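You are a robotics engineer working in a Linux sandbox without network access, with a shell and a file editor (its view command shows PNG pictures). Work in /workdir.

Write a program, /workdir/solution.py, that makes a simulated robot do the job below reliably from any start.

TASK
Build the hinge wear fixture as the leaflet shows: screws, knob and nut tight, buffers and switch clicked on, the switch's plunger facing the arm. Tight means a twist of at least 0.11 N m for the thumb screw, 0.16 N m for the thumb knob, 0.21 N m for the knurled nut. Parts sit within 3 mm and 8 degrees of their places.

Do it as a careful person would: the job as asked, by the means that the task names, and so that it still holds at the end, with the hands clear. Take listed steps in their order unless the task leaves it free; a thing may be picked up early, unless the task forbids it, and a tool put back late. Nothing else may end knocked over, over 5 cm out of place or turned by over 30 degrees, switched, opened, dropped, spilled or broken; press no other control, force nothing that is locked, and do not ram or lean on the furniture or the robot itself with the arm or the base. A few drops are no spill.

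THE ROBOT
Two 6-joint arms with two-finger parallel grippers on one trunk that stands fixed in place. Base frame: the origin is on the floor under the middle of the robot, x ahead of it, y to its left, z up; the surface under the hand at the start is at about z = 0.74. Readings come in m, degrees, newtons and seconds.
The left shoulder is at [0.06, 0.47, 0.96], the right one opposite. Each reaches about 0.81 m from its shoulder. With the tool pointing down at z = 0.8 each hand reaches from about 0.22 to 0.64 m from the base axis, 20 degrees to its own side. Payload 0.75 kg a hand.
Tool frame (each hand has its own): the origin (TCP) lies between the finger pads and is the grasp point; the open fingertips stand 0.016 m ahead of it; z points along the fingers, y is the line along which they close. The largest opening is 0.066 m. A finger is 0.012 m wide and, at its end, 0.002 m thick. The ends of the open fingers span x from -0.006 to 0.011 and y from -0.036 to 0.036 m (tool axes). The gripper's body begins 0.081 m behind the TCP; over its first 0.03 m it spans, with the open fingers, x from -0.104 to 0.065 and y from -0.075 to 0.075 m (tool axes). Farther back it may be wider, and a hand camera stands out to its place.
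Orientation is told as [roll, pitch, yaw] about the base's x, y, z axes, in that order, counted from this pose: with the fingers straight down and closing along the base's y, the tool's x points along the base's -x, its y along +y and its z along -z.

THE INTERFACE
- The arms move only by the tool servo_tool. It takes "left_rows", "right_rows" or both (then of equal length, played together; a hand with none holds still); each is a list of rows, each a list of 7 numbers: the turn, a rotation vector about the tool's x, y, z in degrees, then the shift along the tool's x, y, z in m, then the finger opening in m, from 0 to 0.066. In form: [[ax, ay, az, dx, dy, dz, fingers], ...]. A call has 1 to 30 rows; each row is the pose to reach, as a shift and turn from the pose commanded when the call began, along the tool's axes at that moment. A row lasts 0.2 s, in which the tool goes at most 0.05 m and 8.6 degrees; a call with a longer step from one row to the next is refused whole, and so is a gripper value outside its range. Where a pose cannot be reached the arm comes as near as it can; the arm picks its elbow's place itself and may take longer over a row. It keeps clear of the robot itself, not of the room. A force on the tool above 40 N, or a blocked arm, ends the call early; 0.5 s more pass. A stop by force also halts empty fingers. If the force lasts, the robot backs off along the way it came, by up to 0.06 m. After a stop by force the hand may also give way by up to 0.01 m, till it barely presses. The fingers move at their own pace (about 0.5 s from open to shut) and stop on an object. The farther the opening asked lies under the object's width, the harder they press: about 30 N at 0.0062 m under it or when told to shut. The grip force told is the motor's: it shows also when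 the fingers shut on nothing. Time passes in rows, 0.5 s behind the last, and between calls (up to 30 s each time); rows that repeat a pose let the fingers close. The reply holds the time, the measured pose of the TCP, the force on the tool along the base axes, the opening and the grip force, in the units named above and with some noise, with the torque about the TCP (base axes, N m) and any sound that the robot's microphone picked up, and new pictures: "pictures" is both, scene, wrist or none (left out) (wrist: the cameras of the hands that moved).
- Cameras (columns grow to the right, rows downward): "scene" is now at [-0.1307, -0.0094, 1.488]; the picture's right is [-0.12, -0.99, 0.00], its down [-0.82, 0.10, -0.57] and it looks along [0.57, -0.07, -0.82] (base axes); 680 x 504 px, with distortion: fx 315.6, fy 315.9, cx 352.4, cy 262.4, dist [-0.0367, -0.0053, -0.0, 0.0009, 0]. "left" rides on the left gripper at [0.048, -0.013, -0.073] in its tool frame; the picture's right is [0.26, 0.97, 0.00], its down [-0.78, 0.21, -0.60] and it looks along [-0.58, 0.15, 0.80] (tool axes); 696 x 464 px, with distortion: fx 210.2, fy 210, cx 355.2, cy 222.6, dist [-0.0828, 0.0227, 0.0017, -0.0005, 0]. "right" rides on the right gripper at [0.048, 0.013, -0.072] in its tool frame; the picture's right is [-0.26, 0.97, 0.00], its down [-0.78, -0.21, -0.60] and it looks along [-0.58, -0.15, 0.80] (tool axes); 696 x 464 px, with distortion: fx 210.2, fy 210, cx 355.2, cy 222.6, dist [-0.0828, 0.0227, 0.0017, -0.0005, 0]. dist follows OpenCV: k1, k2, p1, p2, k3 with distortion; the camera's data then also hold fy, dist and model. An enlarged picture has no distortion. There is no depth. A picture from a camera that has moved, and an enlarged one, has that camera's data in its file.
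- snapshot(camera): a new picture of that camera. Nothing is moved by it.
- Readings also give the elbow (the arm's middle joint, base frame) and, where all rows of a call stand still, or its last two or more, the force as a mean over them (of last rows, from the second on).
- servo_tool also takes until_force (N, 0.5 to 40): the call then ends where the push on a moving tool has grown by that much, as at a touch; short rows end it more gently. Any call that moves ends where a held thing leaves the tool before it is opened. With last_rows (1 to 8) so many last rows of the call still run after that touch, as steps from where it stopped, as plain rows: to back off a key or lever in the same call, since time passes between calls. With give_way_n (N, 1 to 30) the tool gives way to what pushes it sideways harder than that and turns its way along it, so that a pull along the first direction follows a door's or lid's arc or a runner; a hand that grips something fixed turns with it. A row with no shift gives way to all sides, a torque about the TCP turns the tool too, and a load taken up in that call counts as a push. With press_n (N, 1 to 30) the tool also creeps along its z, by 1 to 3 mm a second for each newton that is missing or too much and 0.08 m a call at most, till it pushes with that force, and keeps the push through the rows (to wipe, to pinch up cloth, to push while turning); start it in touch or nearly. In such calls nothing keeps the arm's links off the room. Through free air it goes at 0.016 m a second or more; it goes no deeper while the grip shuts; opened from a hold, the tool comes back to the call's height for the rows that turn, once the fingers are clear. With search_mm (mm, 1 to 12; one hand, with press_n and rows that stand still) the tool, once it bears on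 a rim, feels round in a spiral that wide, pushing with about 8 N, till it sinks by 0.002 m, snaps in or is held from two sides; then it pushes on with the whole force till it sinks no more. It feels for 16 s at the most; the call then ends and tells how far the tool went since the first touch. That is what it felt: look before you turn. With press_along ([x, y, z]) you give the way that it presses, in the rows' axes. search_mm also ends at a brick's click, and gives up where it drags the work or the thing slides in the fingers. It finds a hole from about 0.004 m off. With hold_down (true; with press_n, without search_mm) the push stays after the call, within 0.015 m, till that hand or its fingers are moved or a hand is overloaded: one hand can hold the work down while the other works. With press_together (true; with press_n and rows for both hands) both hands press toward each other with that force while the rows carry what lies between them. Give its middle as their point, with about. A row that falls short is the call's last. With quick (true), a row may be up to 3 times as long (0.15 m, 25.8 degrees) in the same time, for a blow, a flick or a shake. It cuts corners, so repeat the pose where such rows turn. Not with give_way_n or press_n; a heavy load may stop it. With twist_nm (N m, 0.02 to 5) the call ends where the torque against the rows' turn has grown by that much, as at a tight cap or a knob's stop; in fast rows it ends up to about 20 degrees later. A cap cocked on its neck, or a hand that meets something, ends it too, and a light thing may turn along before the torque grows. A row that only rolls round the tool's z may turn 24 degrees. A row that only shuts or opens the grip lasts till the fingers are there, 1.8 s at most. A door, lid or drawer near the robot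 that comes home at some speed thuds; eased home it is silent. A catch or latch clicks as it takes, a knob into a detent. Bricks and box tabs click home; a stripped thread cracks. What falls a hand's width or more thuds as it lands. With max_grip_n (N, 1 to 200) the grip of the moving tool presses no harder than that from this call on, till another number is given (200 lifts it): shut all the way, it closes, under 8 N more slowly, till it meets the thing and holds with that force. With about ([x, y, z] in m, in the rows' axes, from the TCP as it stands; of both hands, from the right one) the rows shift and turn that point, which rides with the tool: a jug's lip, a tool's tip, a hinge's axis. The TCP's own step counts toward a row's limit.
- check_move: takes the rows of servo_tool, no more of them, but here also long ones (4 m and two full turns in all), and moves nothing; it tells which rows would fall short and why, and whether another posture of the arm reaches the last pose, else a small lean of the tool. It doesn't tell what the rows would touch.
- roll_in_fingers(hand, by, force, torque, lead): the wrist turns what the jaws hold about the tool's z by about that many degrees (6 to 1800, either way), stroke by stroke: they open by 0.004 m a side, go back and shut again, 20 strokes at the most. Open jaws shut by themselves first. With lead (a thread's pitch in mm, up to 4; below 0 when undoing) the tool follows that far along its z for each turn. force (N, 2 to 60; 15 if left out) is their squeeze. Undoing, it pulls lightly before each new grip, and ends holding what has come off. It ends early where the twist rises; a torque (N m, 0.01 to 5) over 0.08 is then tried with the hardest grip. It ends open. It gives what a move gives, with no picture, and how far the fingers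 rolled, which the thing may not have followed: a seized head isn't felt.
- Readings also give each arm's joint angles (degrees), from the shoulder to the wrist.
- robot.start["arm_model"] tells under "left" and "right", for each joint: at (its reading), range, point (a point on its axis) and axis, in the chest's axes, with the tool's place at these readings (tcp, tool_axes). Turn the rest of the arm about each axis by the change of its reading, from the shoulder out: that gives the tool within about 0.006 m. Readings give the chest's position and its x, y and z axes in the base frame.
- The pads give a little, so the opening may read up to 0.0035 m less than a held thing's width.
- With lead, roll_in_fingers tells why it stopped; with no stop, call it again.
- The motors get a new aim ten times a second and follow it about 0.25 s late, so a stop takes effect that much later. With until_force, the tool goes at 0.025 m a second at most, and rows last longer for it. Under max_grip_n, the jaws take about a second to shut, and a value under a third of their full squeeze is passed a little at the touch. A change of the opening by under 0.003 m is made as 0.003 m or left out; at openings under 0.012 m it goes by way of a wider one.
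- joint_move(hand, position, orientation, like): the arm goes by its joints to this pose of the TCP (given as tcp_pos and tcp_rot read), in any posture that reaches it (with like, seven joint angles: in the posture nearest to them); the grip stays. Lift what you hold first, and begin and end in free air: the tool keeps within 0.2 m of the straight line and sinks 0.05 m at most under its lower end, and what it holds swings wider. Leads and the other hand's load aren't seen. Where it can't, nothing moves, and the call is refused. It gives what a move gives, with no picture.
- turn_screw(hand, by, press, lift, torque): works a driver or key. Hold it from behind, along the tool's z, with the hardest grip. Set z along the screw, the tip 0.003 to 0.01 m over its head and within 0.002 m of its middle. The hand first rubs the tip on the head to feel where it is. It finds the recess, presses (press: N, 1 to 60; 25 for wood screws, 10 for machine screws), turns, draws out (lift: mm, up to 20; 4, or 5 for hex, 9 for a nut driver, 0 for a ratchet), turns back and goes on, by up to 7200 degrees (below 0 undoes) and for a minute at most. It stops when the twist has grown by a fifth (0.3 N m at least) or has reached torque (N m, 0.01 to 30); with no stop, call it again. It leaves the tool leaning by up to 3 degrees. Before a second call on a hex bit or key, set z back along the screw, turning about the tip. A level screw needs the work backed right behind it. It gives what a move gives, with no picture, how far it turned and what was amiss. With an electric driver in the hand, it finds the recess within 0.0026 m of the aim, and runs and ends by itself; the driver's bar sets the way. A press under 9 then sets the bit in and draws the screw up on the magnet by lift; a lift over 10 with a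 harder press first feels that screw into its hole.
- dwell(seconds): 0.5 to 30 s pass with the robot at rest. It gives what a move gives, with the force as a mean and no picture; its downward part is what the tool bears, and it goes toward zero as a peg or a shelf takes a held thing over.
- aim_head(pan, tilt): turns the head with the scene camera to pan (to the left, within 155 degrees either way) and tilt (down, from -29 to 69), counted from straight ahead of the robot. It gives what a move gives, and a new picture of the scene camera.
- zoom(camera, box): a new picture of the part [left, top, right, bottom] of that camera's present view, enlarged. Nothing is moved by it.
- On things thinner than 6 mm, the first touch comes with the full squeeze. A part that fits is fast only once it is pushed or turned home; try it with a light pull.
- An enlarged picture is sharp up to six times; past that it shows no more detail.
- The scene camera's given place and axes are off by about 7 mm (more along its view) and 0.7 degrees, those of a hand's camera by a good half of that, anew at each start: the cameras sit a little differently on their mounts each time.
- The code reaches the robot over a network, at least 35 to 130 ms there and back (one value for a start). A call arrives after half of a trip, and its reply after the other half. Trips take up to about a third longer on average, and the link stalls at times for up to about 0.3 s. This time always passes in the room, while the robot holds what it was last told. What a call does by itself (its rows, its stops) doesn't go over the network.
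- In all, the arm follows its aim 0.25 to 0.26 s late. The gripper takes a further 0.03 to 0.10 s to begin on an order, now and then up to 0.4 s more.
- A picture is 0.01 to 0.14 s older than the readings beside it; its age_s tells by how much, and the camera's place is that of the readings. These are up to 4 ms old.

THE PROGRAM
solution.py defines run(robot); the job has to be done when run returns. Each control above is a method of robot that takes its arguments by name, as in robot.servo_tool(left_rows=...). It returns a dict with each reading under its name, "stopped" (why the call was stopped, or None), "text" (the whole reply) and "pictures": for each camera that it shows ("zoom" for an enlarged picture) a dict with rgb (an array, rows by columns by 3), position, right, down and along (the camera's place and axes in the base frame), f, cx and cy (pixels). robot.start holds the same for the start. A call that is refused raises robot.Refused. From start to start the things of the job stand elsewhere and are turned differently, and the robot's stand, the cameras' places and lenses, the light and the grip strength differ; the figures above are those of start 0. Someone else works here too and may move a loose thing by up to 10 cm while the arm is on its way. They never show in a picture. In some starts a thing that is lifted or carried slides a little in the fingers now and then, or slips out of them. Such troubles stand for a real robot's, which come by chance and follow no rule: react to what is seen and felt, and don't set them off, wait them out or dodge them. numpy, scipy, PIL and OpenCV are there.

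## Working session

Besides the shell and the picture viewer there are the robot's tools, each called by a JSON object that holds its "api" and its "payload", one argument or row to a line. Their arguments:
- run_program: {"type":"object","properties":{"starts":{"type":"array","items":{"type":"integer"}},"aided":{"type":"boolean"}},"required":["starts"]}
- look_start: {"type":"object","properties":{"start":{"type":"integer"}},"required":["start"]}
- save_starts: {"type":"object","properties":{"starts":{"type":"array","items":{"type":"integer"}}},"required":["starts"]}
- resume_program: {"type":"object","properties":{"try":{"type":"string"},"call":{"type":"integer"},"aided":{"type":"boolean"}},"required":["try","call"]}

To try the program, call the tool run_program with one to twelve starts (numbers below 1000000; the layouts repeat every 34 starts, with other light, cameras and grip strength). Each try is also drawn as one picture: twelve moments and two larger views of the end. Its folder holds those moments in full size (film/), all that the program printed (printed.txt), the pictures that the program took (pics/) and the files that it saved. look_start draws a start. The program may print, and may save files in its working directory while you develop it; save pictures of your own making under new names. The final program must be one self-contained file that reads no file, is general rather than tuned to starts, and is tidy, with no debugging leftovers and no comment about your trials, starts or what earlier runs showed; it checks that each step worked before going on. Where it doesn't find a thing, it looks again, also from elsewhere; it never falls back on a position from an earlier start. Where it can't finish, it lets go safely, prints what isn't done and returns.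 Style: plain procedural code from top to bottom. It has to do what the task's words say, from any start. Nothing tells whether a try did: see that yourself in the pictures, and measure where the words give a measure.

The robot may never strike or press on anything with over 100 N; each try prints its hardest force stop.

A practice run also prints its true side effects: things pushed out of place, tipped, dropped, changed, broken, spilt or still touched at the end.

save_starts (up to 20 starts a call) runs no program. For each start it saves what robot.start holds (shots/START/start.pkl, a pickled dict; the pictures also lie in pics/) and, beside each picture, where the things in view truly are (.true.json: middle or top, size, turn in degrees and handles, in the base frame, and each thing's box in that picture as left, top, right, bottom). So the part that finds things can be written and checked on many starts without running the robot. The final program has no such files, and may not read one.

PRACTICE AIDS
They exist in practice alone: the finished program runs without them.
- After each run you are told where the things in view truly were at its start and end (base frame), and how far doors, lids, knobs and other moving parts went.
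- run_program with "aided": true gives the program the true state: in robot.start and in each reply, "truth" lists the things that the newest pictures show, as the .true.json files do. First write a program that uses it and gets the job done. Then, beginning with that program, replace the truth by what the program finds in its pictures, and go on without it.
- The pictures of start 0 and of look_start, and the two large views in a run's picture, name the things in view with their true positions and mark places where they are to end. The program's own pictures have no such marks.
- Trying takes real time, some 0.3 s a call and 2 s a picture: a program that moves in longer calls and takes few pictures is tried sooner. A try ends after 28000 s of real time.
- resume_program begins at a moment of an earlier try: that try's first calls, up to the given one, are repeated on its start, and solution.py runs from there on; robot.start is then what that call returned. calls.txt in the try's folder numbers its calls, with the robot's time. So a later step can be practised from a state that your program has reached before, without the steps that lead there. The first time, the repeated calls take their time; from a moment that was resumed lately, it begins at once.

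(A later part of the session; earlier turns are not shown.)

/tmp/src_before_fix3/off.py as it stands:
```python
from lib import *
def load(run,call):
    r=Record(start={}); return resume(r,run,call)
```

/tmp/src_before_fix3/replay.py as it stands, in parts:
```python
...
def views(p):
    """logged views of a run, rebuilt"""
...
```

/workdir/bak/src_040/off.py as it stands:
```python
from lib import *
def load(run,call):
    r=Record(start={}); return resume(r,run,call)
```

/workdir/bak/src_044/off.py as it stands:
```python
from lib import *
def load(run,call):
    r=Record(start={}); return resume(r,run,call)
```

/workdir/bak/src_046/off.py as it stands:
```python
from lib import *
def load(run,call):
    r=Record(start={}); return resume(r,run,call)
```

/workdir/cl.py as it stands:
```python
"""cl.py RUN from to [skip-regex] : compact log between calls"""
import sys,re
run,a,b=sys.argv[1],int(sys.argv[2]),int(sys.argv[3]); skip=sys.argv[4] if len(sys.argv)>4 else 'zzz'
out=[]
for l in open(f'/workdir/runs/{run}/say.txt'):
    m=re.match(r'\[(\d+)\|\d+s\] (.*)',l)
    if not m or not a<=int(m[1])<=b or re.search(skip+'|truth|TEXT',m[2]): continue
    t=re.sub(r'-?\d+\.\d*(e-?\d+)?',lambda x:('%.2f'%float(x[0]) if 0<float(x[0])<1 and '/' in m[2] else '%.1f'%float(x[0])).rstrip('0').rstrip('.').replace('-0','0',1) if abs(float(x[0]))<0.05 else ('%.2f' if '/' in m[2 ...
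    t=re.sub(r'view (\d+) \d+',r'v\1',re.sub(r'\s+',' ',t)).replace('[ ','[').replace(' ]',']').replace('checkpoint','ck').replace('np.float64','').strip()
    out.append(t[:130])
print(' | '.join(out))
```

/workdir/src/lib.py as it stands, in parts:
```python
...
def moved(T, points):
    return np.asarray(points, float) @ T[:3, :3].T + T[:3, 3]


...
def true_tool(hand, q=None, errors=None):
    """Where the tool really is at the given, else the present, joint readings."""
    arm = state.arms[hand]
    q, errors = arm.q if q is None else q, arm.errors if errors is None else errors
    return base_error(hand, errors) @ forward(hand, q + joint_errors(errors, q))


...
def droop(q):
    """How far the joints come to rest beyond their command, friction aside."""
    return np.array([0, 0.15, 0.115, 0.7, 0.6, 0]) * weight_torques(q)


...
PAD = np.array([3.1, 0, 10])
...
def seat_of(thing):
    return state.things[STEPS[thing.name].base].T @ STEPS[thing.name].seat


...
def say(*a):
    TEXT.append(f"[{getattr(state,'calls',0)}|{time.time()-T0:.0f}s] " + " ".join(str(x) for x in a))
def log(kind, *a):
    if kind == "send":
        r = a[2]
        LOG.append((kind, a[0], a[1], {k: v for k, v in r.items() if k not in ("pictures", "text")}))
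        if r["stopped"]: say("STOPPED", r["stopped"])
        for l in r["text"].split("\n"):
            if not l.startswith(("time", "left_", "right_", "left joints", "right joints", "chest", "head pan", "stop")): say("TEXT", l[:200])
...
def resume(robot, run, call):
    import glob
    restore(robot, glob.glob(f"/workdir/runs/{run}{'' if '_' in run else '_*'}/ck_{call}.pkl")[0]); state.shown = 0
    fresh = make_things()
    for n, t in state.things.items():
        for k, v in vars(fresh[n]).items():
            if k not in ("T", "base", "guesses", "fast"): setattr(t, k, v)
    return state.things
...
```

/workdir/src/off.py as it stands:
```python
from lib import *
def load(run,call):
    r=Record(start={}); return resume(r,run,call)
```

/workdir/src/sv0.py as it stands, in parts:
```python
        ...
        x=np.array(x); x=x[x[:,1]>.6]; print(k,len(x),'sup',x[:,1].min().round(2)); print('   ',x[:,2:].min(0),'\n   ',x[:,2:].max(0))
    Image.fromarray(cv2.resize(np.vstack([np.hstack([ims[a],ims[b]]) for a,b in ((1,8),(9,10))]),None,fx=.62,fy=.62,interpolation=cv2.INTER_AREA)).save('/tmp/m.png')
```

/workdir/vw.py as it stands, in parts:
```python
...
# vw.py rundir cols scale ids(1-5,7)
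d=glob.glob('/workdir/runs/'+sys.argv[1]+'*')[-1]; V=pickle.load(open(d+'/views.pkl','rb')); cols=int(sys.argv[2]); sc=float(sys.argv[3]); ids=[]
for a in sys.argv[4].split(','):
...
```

```bash
cd /workdir; a=$(grep "mounted bearing" runs/046_start64/say.txt | head -1 | sed 's/^\[\([0-9]*\).*/\1/'); python cl.py 046_start64 $a 1400 'settle|goal|lookout' | sed -e 's/; the commanded pose is now the measured one//g' -e 's/missing \[\] weak \[\]//g' | fold -w 200
```

```text
v92 check bearing 0.99/164 | check bearing [-0.1 -0.3 0 -0.5 -0.7 -1.4] | ck put bearing 614 | ck mounted bearing 614 | route door arm left final tilt 0 0 grip [90.0 0 8.0] costs [0 0.2 0] | v93 spot 
door arm 0.99/429 | spot [-1.3 -0.3 1.0] [0 0 0] at [621.4 319.0 33.5] 0 | v94 spot door arm 0.98/404 | spot [-0.1 0.1 -0.1] [0 0 0] at [621.3 319.1 33.4] 0 | v95 hold door arm 0.99/319 | hold gap 33.
6 turn [0 -0.3 0] shift [-0.7 0 -0.4] | ck fetched door arm 626 | STOPPED stopped in row 22 (left hand): the held thing left the tool | SETBACK stopped in row 22 (left hand): the held thing left the t
ool | ck setback 628 | view 96 table;  odd [] | route door arm left final tilt 15.0 15.0 grip [90.0 0 8.0] costs [0.5 0.5 0] | v97 spot door arm 0.60/341 | SETBACK the door arm is not where it was | c
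k setback 645 | view 98 table;  odd [] | route door arm left final tilt 0 0 grip [90.0 0 8.0] costs [0.2 1.1 0] | v99 spot door arm 0.64/405 | spot [35.0 2.2 -10.0] [-6.0 27.8 -5.1] at [429.8 268.0 65
.5] 28.0 | route door arm left final tilt 28.0 0 grip [90.0 0 8.0] costs [5.9 0.2 0] | v100 spot door arm 0.65/326 | spot [2.7 -26.2 -2.6] [15.4 -5.5 -1.8] at [432.5 241.8 62.8] 25.0 | route door arm 
left final tilt 25.0 0 grip [90.0 0 8.0] costs [5.0 0.5 0] | v101 spot door arm 0.74/354 | spot [7.9 8.4 0.7] [-9.8 15.5 3.1] at [440.4 250.1 63.5] 38.0 | route door arm left [366.4 642.5 0] tilt 23.0
 15.0 grip [160.0 0 48.0] costs [2.4 0.2 8.4] | v102 spot door arm 0.82/470 | spot [-15.2 1.7 -18.4] [-4.1 -23.4 1.0] at [425.2 251.8 45.1] 15.0 | route door arm left final tilt 21.0 10.0 grip [90.0 0
 8.0] costs [2.0 1.6 0] | v103 spot door arm 0.78/390 | spot [1.2 0.7 -1.2] [2.5 2.4 -0.7] at [426.4 252.6 43.9] 17.0 | v104 spot door arm 0.80/374 | spot [-2.0 -0.4 3.1] [-2.0 -8.4 0.7] at [424.4 252
.2 47.0] 9.0 | STOPPED stopped in row 6 (left hand): the held thing left the tool | SETBACK stopped in row 6 (left hand): the held thing left the tool | ck setback 681 | view 105 table;  odd [] | rout
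e door arm left final tilt 0 0 grip [90.0 0 8.0] costs [0.6 0.2 0] | v106 spot door arm 0.65/361 | spot [17.4 -32.3 15.9] [0 0 -2.7] at [411.9 233.9 91.4] 0 | v107 spot door arm 0.77/366 | spot [3.5 -
8.2 -7.5] [0 0 -0.7] at [415.4 225.7 83.9] 0 | SETBACK the door arm is not in the fingers | ck setback 703 | view 108 table;  odd [] | route door arm left final tilt 10.0 10.0 grip [90.0 0 8.0] costs 
[0.4 0.6 0] | v109 spot door arm 0.63/354 | spot [18.7 -33.2 -9.1] [-5.2 -28.3 176.7] at [411.5 232.9 66.4] 19.0 | route door arm left [602.5 393.6 0] tilt 5.0 15.0 grip [90.0 0 8.0] costs [0.4 0.2 7.
9] | v110 spot door arm 0.82/367 | spot [-1.6 6.4 -18.9] [-23.7 -8.6 -4.1] at [409.9 239.3 47.5] 14.0 | route door arm left final tilt 14.0 0 grip [90.0 0 8.0] costs [2.1 1.1 0] | v111 spot door arm 0
.97/259 | spot [0.3 1.2 -0.7] [2.0 1.5 0.4] at [410.2 240.5 46.8] 12.0 | v112 spot door arm 0.95/261 | spot [0.4 0.9 -0.6] [-0.9 1.4 -0.5] at [410.6 241.4 46.2] 11.0 | slipped? 0.5 0.9 | v113 hold doo
r arm 0.89/234 | hold gap 33.9 turn [0.2 -17.2 1.2] shift [1.1 0.1 1.5] | ck fetched door arm 734 | slipped? 0.7 0.7 | v114 hold door arm 0.70/264 | hold gap 33.9 turn [0.1 -0.2 -0.3] shift [1.3 -0.1 
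0] | v115 seat fixture 1.00/54 | fixture [-0.1 0 0.1] [0 0 -0.1] | v116 seat bracket 0.82/76 | base [-0.5 0 -0.4] strain 0.8 | down 57 [-0.6 0.7 58.0] [1.1, 0, 1.7] | down 49 [-0.1 1.0 51.1] [-0.3, -0
.1, 1.4] | down 41 [-0.2 0.7 42.3] [0.6, -1.3, 2.0] | down 33 [-0.9 1.8 33.7] [-0.4, 1.0, 1.8] | down 25 [-0.3 -1.2 26.5] [-6.3, 6.0, -0.9] | down 17 [-0.5 0.3 17.3] [1.2, -0.4, 1.0] | down 9 [1.2 -1.
5 11.4] [0, 0.6, 1.8] | down 1 [-1.1 0.4 3.1] [-3.5, 5.1, 2.3] | down -4 [0.3 -1.6 0.3] [-7.9, 8.9, 1.7] | ck on door arm 757 | v117 seat fixture 0.96/358 | fixture [0.2 -0.2 0.3] [0.1 0.1 0.1] | v118
 check door arm 0.48/417 | check door arm [0.2 1.3 0.7 -0.4 -2.0 5.1] | v119 seat fixture 0.96/329 | fixture [-0.3 0 0.1] [0 -0.1 0] | v120 check door arm 0.26/567 | check door arm [-0.7 -1.3 -0.8 -0.
3 -0.4 6.5] | v121 seat fixture 0.94/183 | fixture [0.9 0.6 -0.5] [0 0 0.1] | v122 check door arm 0.37/230 | check door arm [0.2 0.2 -0.2 -0.1 -0.1 8.9] | SETBACK the door arm does not sit on its seat
 | ck setback 775 | view 123 table; missing [] weak [('door arm', (1.3))] odd [('door arm', 112, 60)] | v124 seat fixture 0.96/497 | fixture [-0.2 -0.1 0.2] [0 0.1 0] | v125 check door arm 0.52/508 | 
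check door arm [0.5 0.7 1.2 0.6 -3.5 10.0] | v126 seat fixture 0.98/387 | fixture [-0.3 0.1 0.3] [0 0 0] | v127 check door arm 0.51/438 | check door arm [1.1 0.1 1.5 -0.1 -4.5 9.2] | v128 seat fixture
 0.96/233 | fixture [0.3 -0.2 -0.6] [0.1 0.1 0.1] | v129 check door arm 0.43/320 | check door arm [-0.9 0.4 0.3 0.9 1.6 23.2] | view 130 table; missing [] weak [('door arm', (1.3))] odd [('door arm', 
112, 62)] | v131 spot door arm 0.70/134 | spot [-5.8 -12.0 -3.7] [-14.9 9.1 -14.2] at [425.7 -23.5 36.5] 120.0 | view 132 table; missing [] weak [('door arm', (1.2))] odd [('door arm', 111, 55)] | v13
3 spot door arm 0.50/149 | SETBACK the door arm is not where it was | ck setback 840 | view 134 table; missing [] weak [('door arm', (1.3))] odd [('door arm', 111, 55)] | v135 seat fixture 0.97/504 | 
fixture [-0.3 0 0.4] [0 0.1 0] | v136 check door arm 0.47/633 | check door arm [1.1 1.9 1.5 0.3 -4.4 12.3] | v137 seat fixture 0.97/420 | fixture [-0.1 -0.1 0] [0 -0.1 0] | v138 check door arm 0.44/41
9 | check door arm [1.0 1.8 0.6 -0.4 -1.8 15.8] | v139 seat fixture 0.98/388 | fixture [0 0.4 0] [0 0 0] | v140 check door arm 0.37/304 | check door arm [0.1 0.8 -1.1 1.2 -2.4 0.6] | view 141 table; m
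issing [] weak [('door arm', (1.3))] odd [('door arm', 111, 56)] | v142 spot door arm 0.65/151 | spot [-8.3 -15.5 -3.6] [-10.3 9.4 -16.1] at [426.5 -26.2 33.5] 120.0 | SETBACK a place is out of reach 
| ck setback 889 | end
```

```bash
cd /workdir; cat > vt.py <<'EOF'
import sys,pickle,cv2,numpy as np,glob
# vt.py cols  run:ids ... ; table views are cropped round the fixture; all tiles 600x400
cols=int(sys.argv[1]); ims=[]
for a in sys.argv[2:]:
    run,ids=a.split(':'); V=pickle.load(open(glob.glob('/workdir/runs/'+run+'*')[-1]+'/views.pkl','rb'))
    for i in ids.split(','):
        m=cv2.imdecode(V[int(i)],1)
        if m.shape[1]>1000: m=m[250:610,360:900]
        m=cv2.resize(m,(600,400),interpolation=cv2.INTER_AREA); cv2.putText(m,run[-2:]+':'+i,(3,395),0,0.6,(0,255,255),2); ims.append(m)
while len(ims)%cols: ims.append(0*ims[0])
cv2.imwrite('/tmp/m.png',np.vstack([np.hstack(ims[i:i+cols]) for i in range(0,len(ims),cols)]))
EOF
python vt.py 3 046_start57:89,97,98,142,143,185 046_start64:96,97,99,103,109,111,113,118,123
```

```text
(no output)
```

View /tmp/m.png

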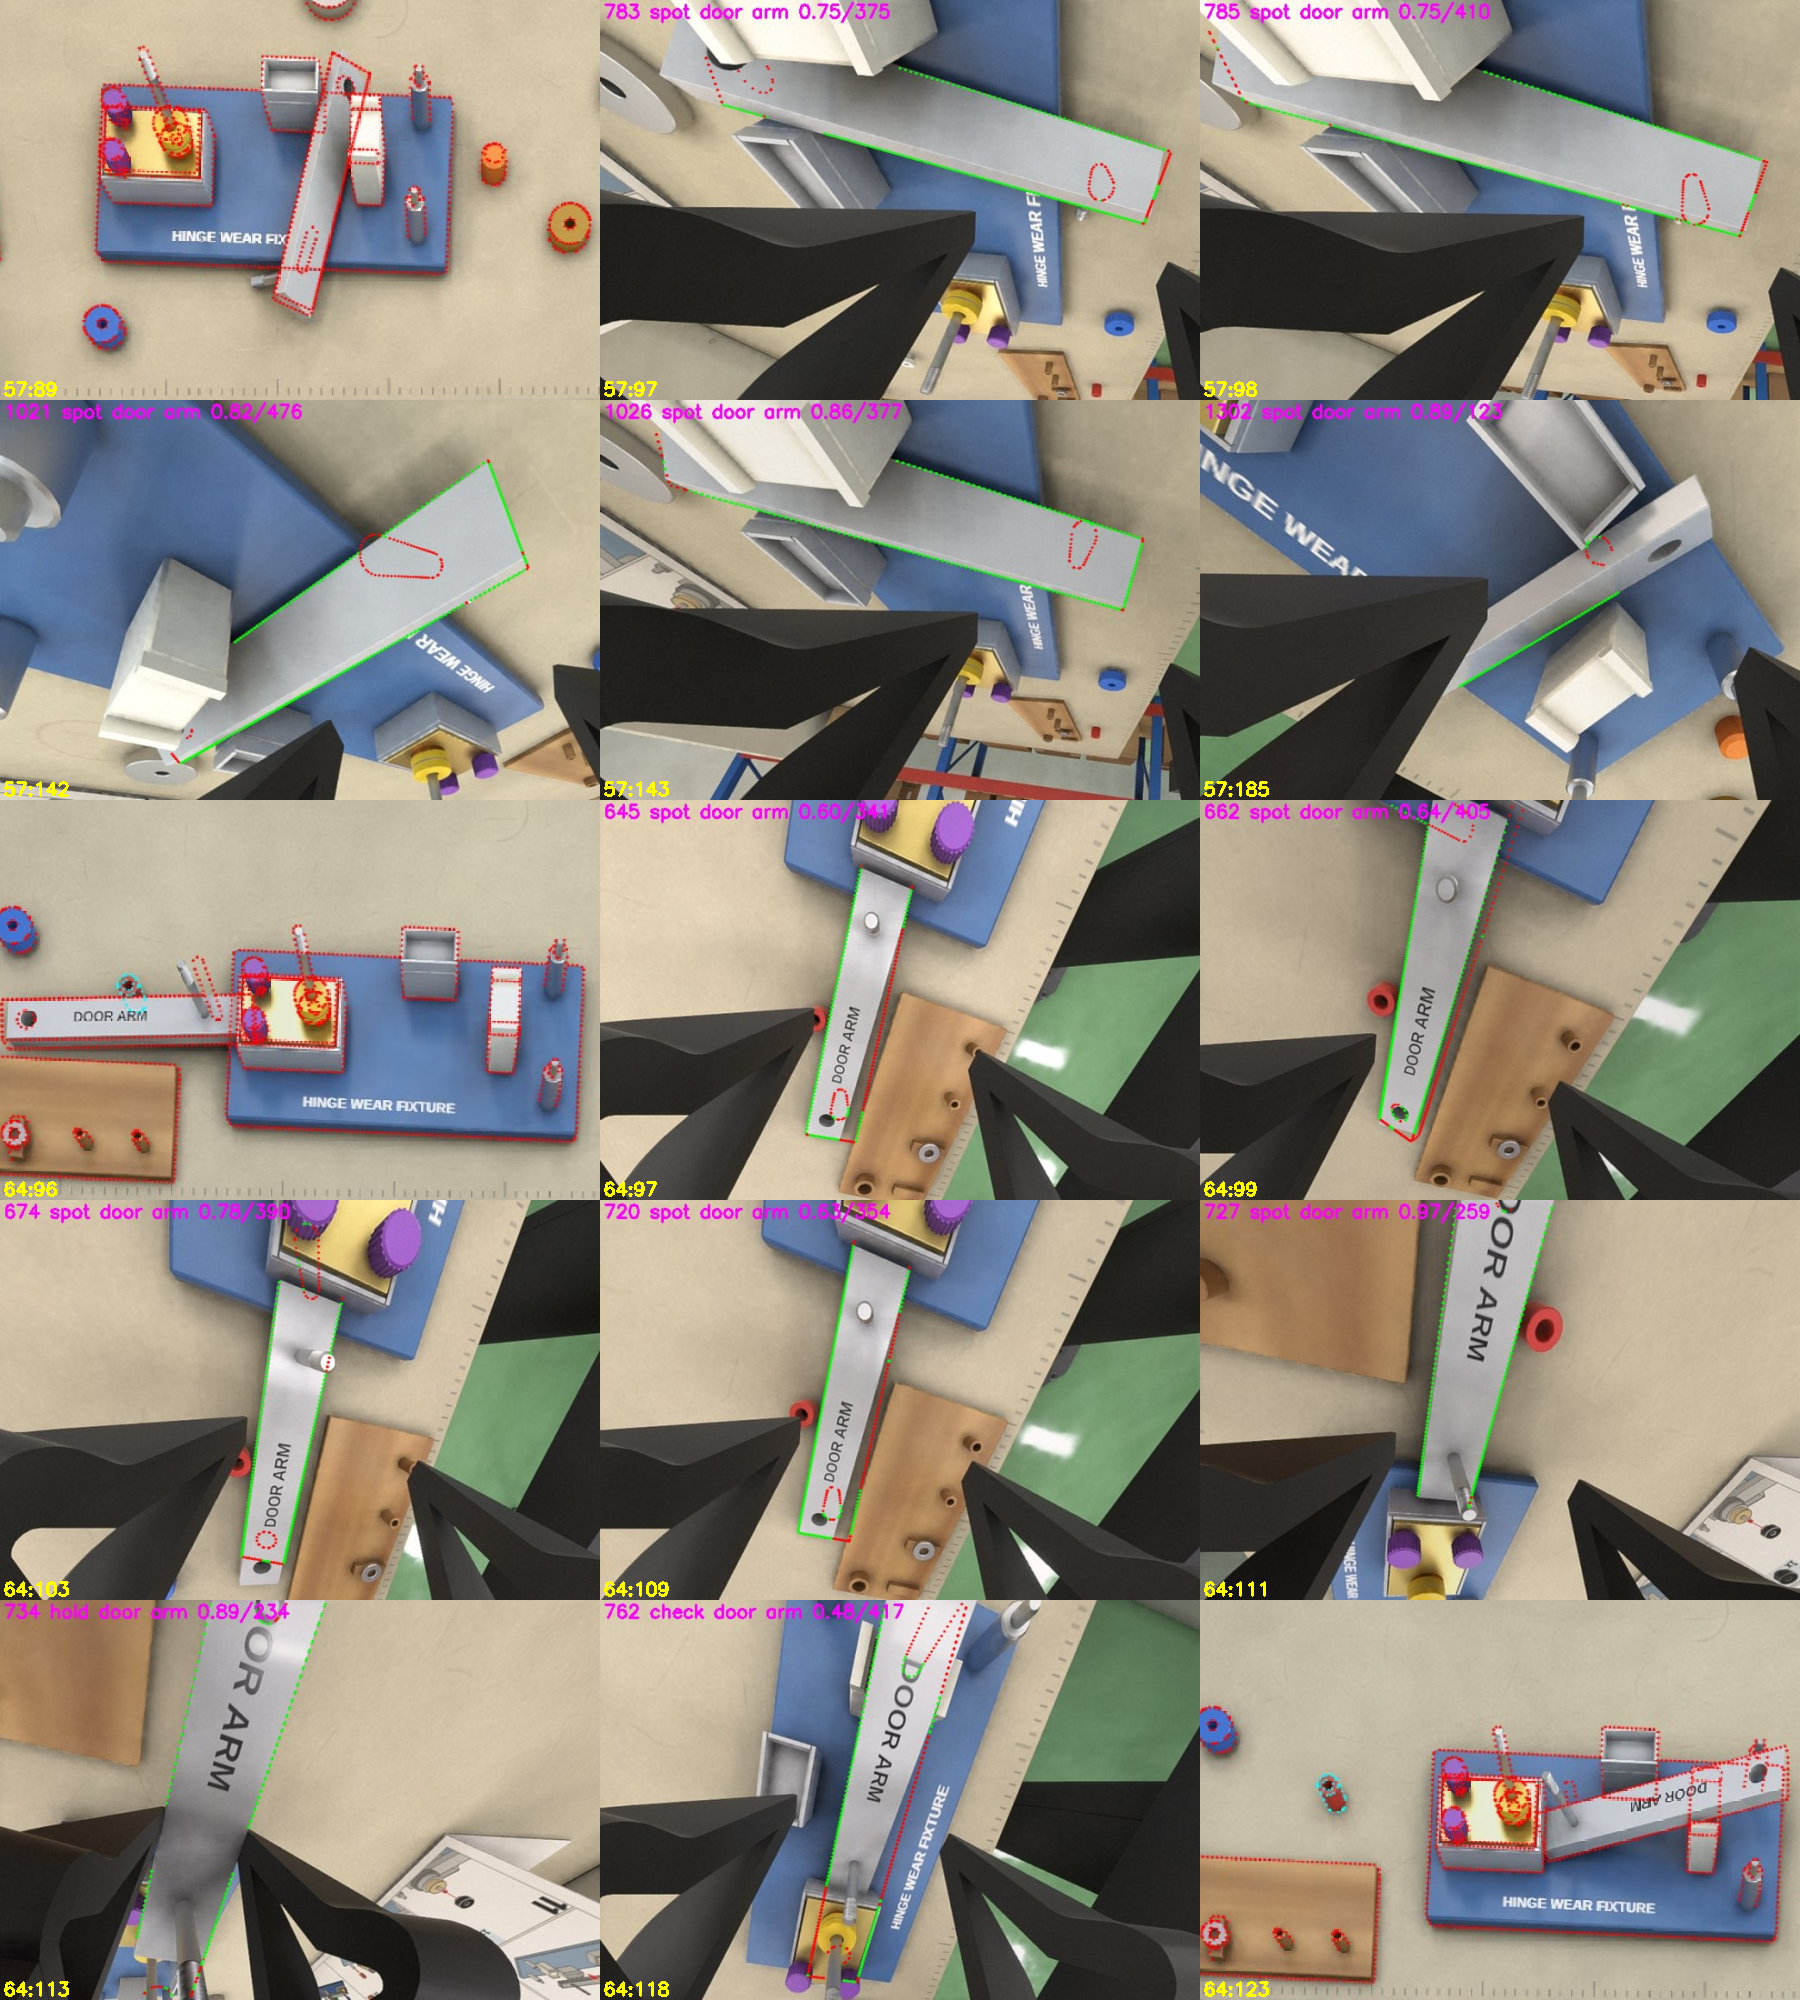

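```bash
cd /workdir; a=$(grep "mounted bearing" runs/046_start58/say.txt | head -1 | sed 's/^\[\([0-9]*\).*/\1/'); python cl.py 046_start58 $a 1800 'settle|goal|lookout|stroke|   at|down|seat fixture|^fixture|spot|hold|route|slipped|snug|ck|checkpoint (on|put|fetched)' | sed -e 's/; the commanded pose is now the measured one//g' -e 's/missing \[\] weak \[\]//g' | fold -w 200 | head -30; grep -n "check door arm\|check bush\|check black\|check silver\|check gold\|check nut\|check knob" runs/046_start58/say.txt | grep -v view | cut -c1-110 | head -14
cat > /tmp/drops.py <<'EOF'
import glob,re,collections
C=collections.Counter(); n=0; per=[]
for f in sorted(glob.glob('/workdir/runs/039_*/say.txt')+glob.glob('/workdir/runs/04[046]_*/say.txt')):
    n+=1; last=None; d=[]; k=0
    for l in open(f):
        m=re.search(r'view \d+ \d+ spot ([a-z ]+) [\d.]+/',l)
        if m: last=m[1]
        if 'route' in l: k+=1
        if 'SETBACK' in l and 'left the tool' in l: C[last]+=1; d.append('%s#%d'%(last,k))
    if d: per.append(f.split('/')[3][-10:].replace('start','')+':'+','.join(d))
print(n,C); print(per)
EOF
python /tmp/drops.py
```

```text
base [-0.6 -0.3 -0.9] strain 1.2 | base [-0.1 -0.9 1.4] strain 1.8 | base [0.1 -0.2 1.0] strain 1.0 | base [0 -0.9 0.5] strain 1.3 | base [-0.1 -0.2 1.6] strain 1.4 | tighten left -150 150 | STOPPED s
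topped in row 14 (left hand): the torque grew by the amount asked | v144 seat door arm 0.93/498 | base [0.1 -0.5 -0.4] strain 0.9 | v152 seat door arm 0.89/425 | base [0.1 1.1 0.2] strain 1.8 | v160 s
eat door arm 0.85/358 | base [-1.2 -1.6 1.1] strain 2.6 | v168 seat door arm 0.98/304 | base [0.6 -2.1 -0.7] strain 3.1 | tighten left -150 150 | STOPPED stopped in row 10 (left hand): the torque grew
 by the amount asked | STOPPED stopped in row 2 (left hand): the held thing left the tool | SETBACK stopped in row 2 (left hand): the held thing left the tool | view 172 table;  odd [] | tighten left 
-150 150 | STOPPED stopped in row 3 (left hand): the torque grew by the amount asked | SETBACK the nut does not sit on its seat | view 186 table;  odd [] | tighten left -150 150 | STOPPED stopped in r
ow 3 (left hand): the torque grew by the amount asked | SETBACK the nut does not sit on its seat | view 196 table;  odd [] | tighten left -150 150 | STOPPED stopped in row 3 (left hand): the torque gr
ew by the amount asked | SETBACK the nut does not sit on its seat | view 208 table;  odd [] | STOPPED stopped in row 5 (left hand): the force on the tool passed its limit at 40 N (the readings are fro
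m after the stop); the c | SETBACK stopped in row 5 (left hand): the force on the tool passed its limit at 40 N (the readings are from after the stop); the c | STOPPED stopped in row 5 (left hand): th
e held thing left the tool | SETBACK stopped in row 5 (left hand): the held thing left the tool | view 218 table;  odd [('nut', 90, 14)] | SETBACK there is no way to take the nut to its place | end
480:[998|2036s] check door arm [-0.05  0.04  0.16  0.12  0.29  2.23]
522:[1048|2180s] check bush [ 0.26  0.22 -0.02 -0.63 -0.53 -1.87]
616:[1147|2378s] check knob [-0.71 -0.56 -0.06  0.39  0.33  4.97]
650:[1211|2836s] check knob [ 0.61 -0.8   0.16  0.35 -0.84 -2.33]
686:[1253|2930s] check black disc [-0.03  0.09  0.17 -1.9   0.7  -1.9 ]
722:[1294|3036s] check silver disc [ 0.46  0.61  0.12  1.99  0.34 -3.29]
757:[1338|3136s] check gold disc [ 0.23  0.22  0.17  0.36  0.78 -3.51]
788:[1372|3230s] check nut [-0.25 -0.58  0.22 -0.23  0.07  6.6 ]
832:[1479|3986s] check nut [-0.6  -0.24  0.3  -4.07 -0.09 -0.54]
836:[1484|3995s] check nut [ 0.09 -0.51  0.2  -3.58  0.27 -1.83]
840:[1490|4009s] check nut [ 0.05 -1.07 -0.17 -2.86  0.67  4.01]
857:[1534|4146s] check nut [-0.15 -1.23 -0.06 -3.44 -1.44 -1.6 ]
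861:[1541|4165s] check nut [-0.14 -1.9  -0.25 -3.14  0.13  7.47]
865:[1546|4172s] check nut [ 0.47 -1.07 -0.08 -2.62 -0.61  3.82]
48 Counter({'door arm': 10, 'gold disc': 4, 'black disc': 2, 'nut': 2, 'thrust washer': 1, 'bracket': 1, 'silver disc': 1})
['39_39:door arm#1', '39_41:thrust washer#11,gold disc#22', '39_48:black disc#16', '40_34:bracket#5', '40_35:door arm#1', '40_42:gold disc#19', '40_46:door arm#2', '44_20:door arm#10', '44_22:door arm#10', '44_25:silver disc#5', '44_26:gold disc#2', '44_28:door arm#12', '46_57:door arm#1,door arm#10', '46_58:nut#16,nut#17', '46_60:gold disc#2', '46_64:door arm#11,door arm#17', '46_65:black disc#4']
```

```bash
cd /workdir; python cl.py 046_start58 1372 1492 'goal|lookout' | sed -e 's/; the commanded pose is now the measured one//g' -e 's/missing \[\] weak \[\]//g' | fold -w 200; cd src; cat > t.py <<'EOF'
from off import *
import pickle,re
run='046_start58'
th=load(run,1372)
L=pickle.load(open(f'/workdir/runs/{run}/log.pkl','rb'))
i=[i for i,l in enumerate(L) if l[0]=='send' and 'left the tool' in (l[3]['stopped'] or '')][0]
S=seat_of(th['nut'])
for l in L[i-9:i+5]:
    if l[0]=='send' and 'left' in l[1]:
        c,q=l[1]['left']; T=true_tool('left',q)
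        print((moved(T,PAD)-S[:3,3]).round(1),'cmd',(moved(true_tool('left',c+droop(c)),PAD)-S[:3,3]).round(1),'roll',c[5].round(),q[5].round(),l[3]['left_force'],l[3]['left_wrist_torque'],l[3]['left_finger_gap'],l[3]['time'],(l[3]['stopped'] or '')[:60])
EOF
python t.py
```

```text
v170 check nut 0.96/427 | check nut [-0.2 -0.6 0.2 -0.2 0.1 6.6] | ck put nut 1372 | tighten left -150 150 | v171 spot nut 0.86/352 | spot [0 0 0.7] [0.1 0.2 0] at [462.0 61.8 126.9] 0 | at [-0.7 -0.1
 24.2] | settle [0.5 0.3 0.8] | stroke 0 0 26.20 [-0.12, -0.21, 0] | at [-0.4 0.5 2.3] | settle [-0.6 -0.3 0.9] | stroke 300 0 26.20 [0.29, 0.14, 0] | at [0 0.8 1.5] | stroke 600 0 26.20 [0.43, 0, 0.0
5] | at [0.9 -0.1 4.8] | settle [0.9 0 0.4] | settle [0.5 0.1 0] | stroke 900 0 26.20 [0.20, 0, 0.05] | at [1.1 0.3 1.4] | stroke 1200 0.06 26.20 [-0.28, 0.05, 0] | at [0.7 0.3 0.7] | stroke 1500 0 26
.20 [0.22, 0.19, 0.05] | at [0.6 0.7 1.4] | stroke 1800 0 26.20 [0.26, 0.25, 0] | at [0.5 0.6 2.1] | stroke 2100 0.06 26.20 [0.23, 0.20, 0.05] | at [1.7 0.3 3.7] | settle [-0.3 0.2 -0.3] | STOPPED sto
pped in row 10 (left hand): the torque grew by the amount asked | stroke 2400 0.21 26.20 [0.30, -0.06, 0] | at [0.2 0.4 17.7] | settle [0 0.8 -1.8] | settle [-0.1 0.6 -1.1] | snug [0 0.31] 26.60 [0.25
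, -0.15, 0.37] | at [1.9 0.1 18.2] | settle [0.9 0.4 -0.5] | settle [-0.3 0.3 0.5] | STOPPED stopped in row 2 (left hand): the held thing left the tool | SETBACK stopped in row 2 (left hand): the held
 thing left the tool | ck setback 1459 | view 172 table;  odd [] | v173 seat fixture 0.87/194 | fixture [-0.7 -0.2 -1.1] [0.1 -0.1 -0.1] | v174 check nut 0.94/249 | check nut [-0.6 -0.2 0.3 -4.1 -0.1 
-0.5] | v175 seat fixture 0.96/285 | fixture [0.5 0.2 1.0] [0 0.1 0.1] | v176 check nut 0.89/273 | check nut [0.1 -0.5 0.2 -3.6 0.3 -1.8] | v177 seat fixture 0.96/334 | fixture [0.2 -0.2 -0.1] [-0.1 -
0.1 0] | v178 check nut 0.53/286 | check nut [0.1 -1.1 -0.2 -2.9 0.7 4.0] | tighten left -150 150
[ 0.7 -1.5 12.5] cmd [-0.2 -1.6 12.6] roll -146.0 -148.0 [-8.9, 7.7, -2.9] [-0.16, -0.37, 0.32] 0.0266 2398.1 
[-0.3 -2.5 13.1] cmd [-0.4 -1.6 12.6] roll -142.0 -143.0 [-8.7, 7.8, -2.1] [-0.2, -0.37, 0.2] 0.0262 2399.1 
[-1.1 -3.2 13.2] cmd [-0.7 -1.6 12.6] roll -138.0 -139.0 [-8.8, 7.3, -0.9] [-0.12, -0.39, 0.23] 0.0259 2400.1 
[-1.6 -3.9 12.8] cmd [-0.9 -1.6 12.6] roll -134.0 -136.0 [-8.8, 7.0, -1.3] [-0.07, -0.33, 0.26] 0.0256 2401.0 
[-2.1 -4.6 13.2] cmd [-1.1 -1.6 12.6] roll -130.0 -132.0 [0.8, -2.5, -0.6] [0.12, -0.18, 0.32] 0.0256 2402.0 
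[-2.9 -5.8 13.4] cmd [-1.3 -1.6 12.6] roll -126.0 -126.0 [0.1, -2.3, 0.4] [-0.02, -0.19, 0.19] 0.025 2403.0 
[-4.2 -6.5 14.7] cmd [-1.5 -1.6 12.6] roll -122.0 -121.0 [-3.3, 1.3, -5.5] [-0.2, -0.14, -0.01] 0.0237 2404.0 
[-4.6 -7.4 14. ] cmd [-1.7 -1.5 12.6] roll -118.0 -118.0 [2.1, -4.2, -4.0] [-0.19, -0.23, 0.07] 0.023 2404.9 
[-5.9 -8.3 14.1] cmd [-1.9 -1.5 12.6] roll -114.0 -114.0 [-6.6, 3.6, -6.1] [-0.3, -0.3, 0.08] 0.0221 2405.9 
[-11.  -12.3  15.9] cmd [-2.1 -1.4 12.6] roll -110.0 -110.0 [3.7, -3.6, 1.8] [-0.04, -0.01, 0.02] 0.0 2407.5 stopped in row 2 (left hand): the held thing left the tool; 
[-10.5 -12.6  15.7] cmd [-10.6 -12.8  16.1] roll -110.0 -110.0 [11.0, -11.4, 0.4] [0.19, 0.17, -0.02] 0.0 2409.3 
[-11.1 -13.5  15.8] cmd [-10.6 -12.8  16.1] roll -110.0 -110.0 [-1.6, 1.5, -1.7] [-0.03, -0.19, -0.01] 0.0099 2410.6 
[-11.  -14.   48.3] cmd [-10.7 -13.8  51.5] roll -110.0 -109.0 [9.9, -10.9, 0.1] [0.09, 0.18, 0.01] 0.0099 2412.6 
[-102.   344.3  202.1] cmd [-103.8  346.6  202.5] roll -32.0 -32.0 [8.0, -1.8, 3.7] [0.03, 0.18, 0.0] 0.0099 2419.5 
```

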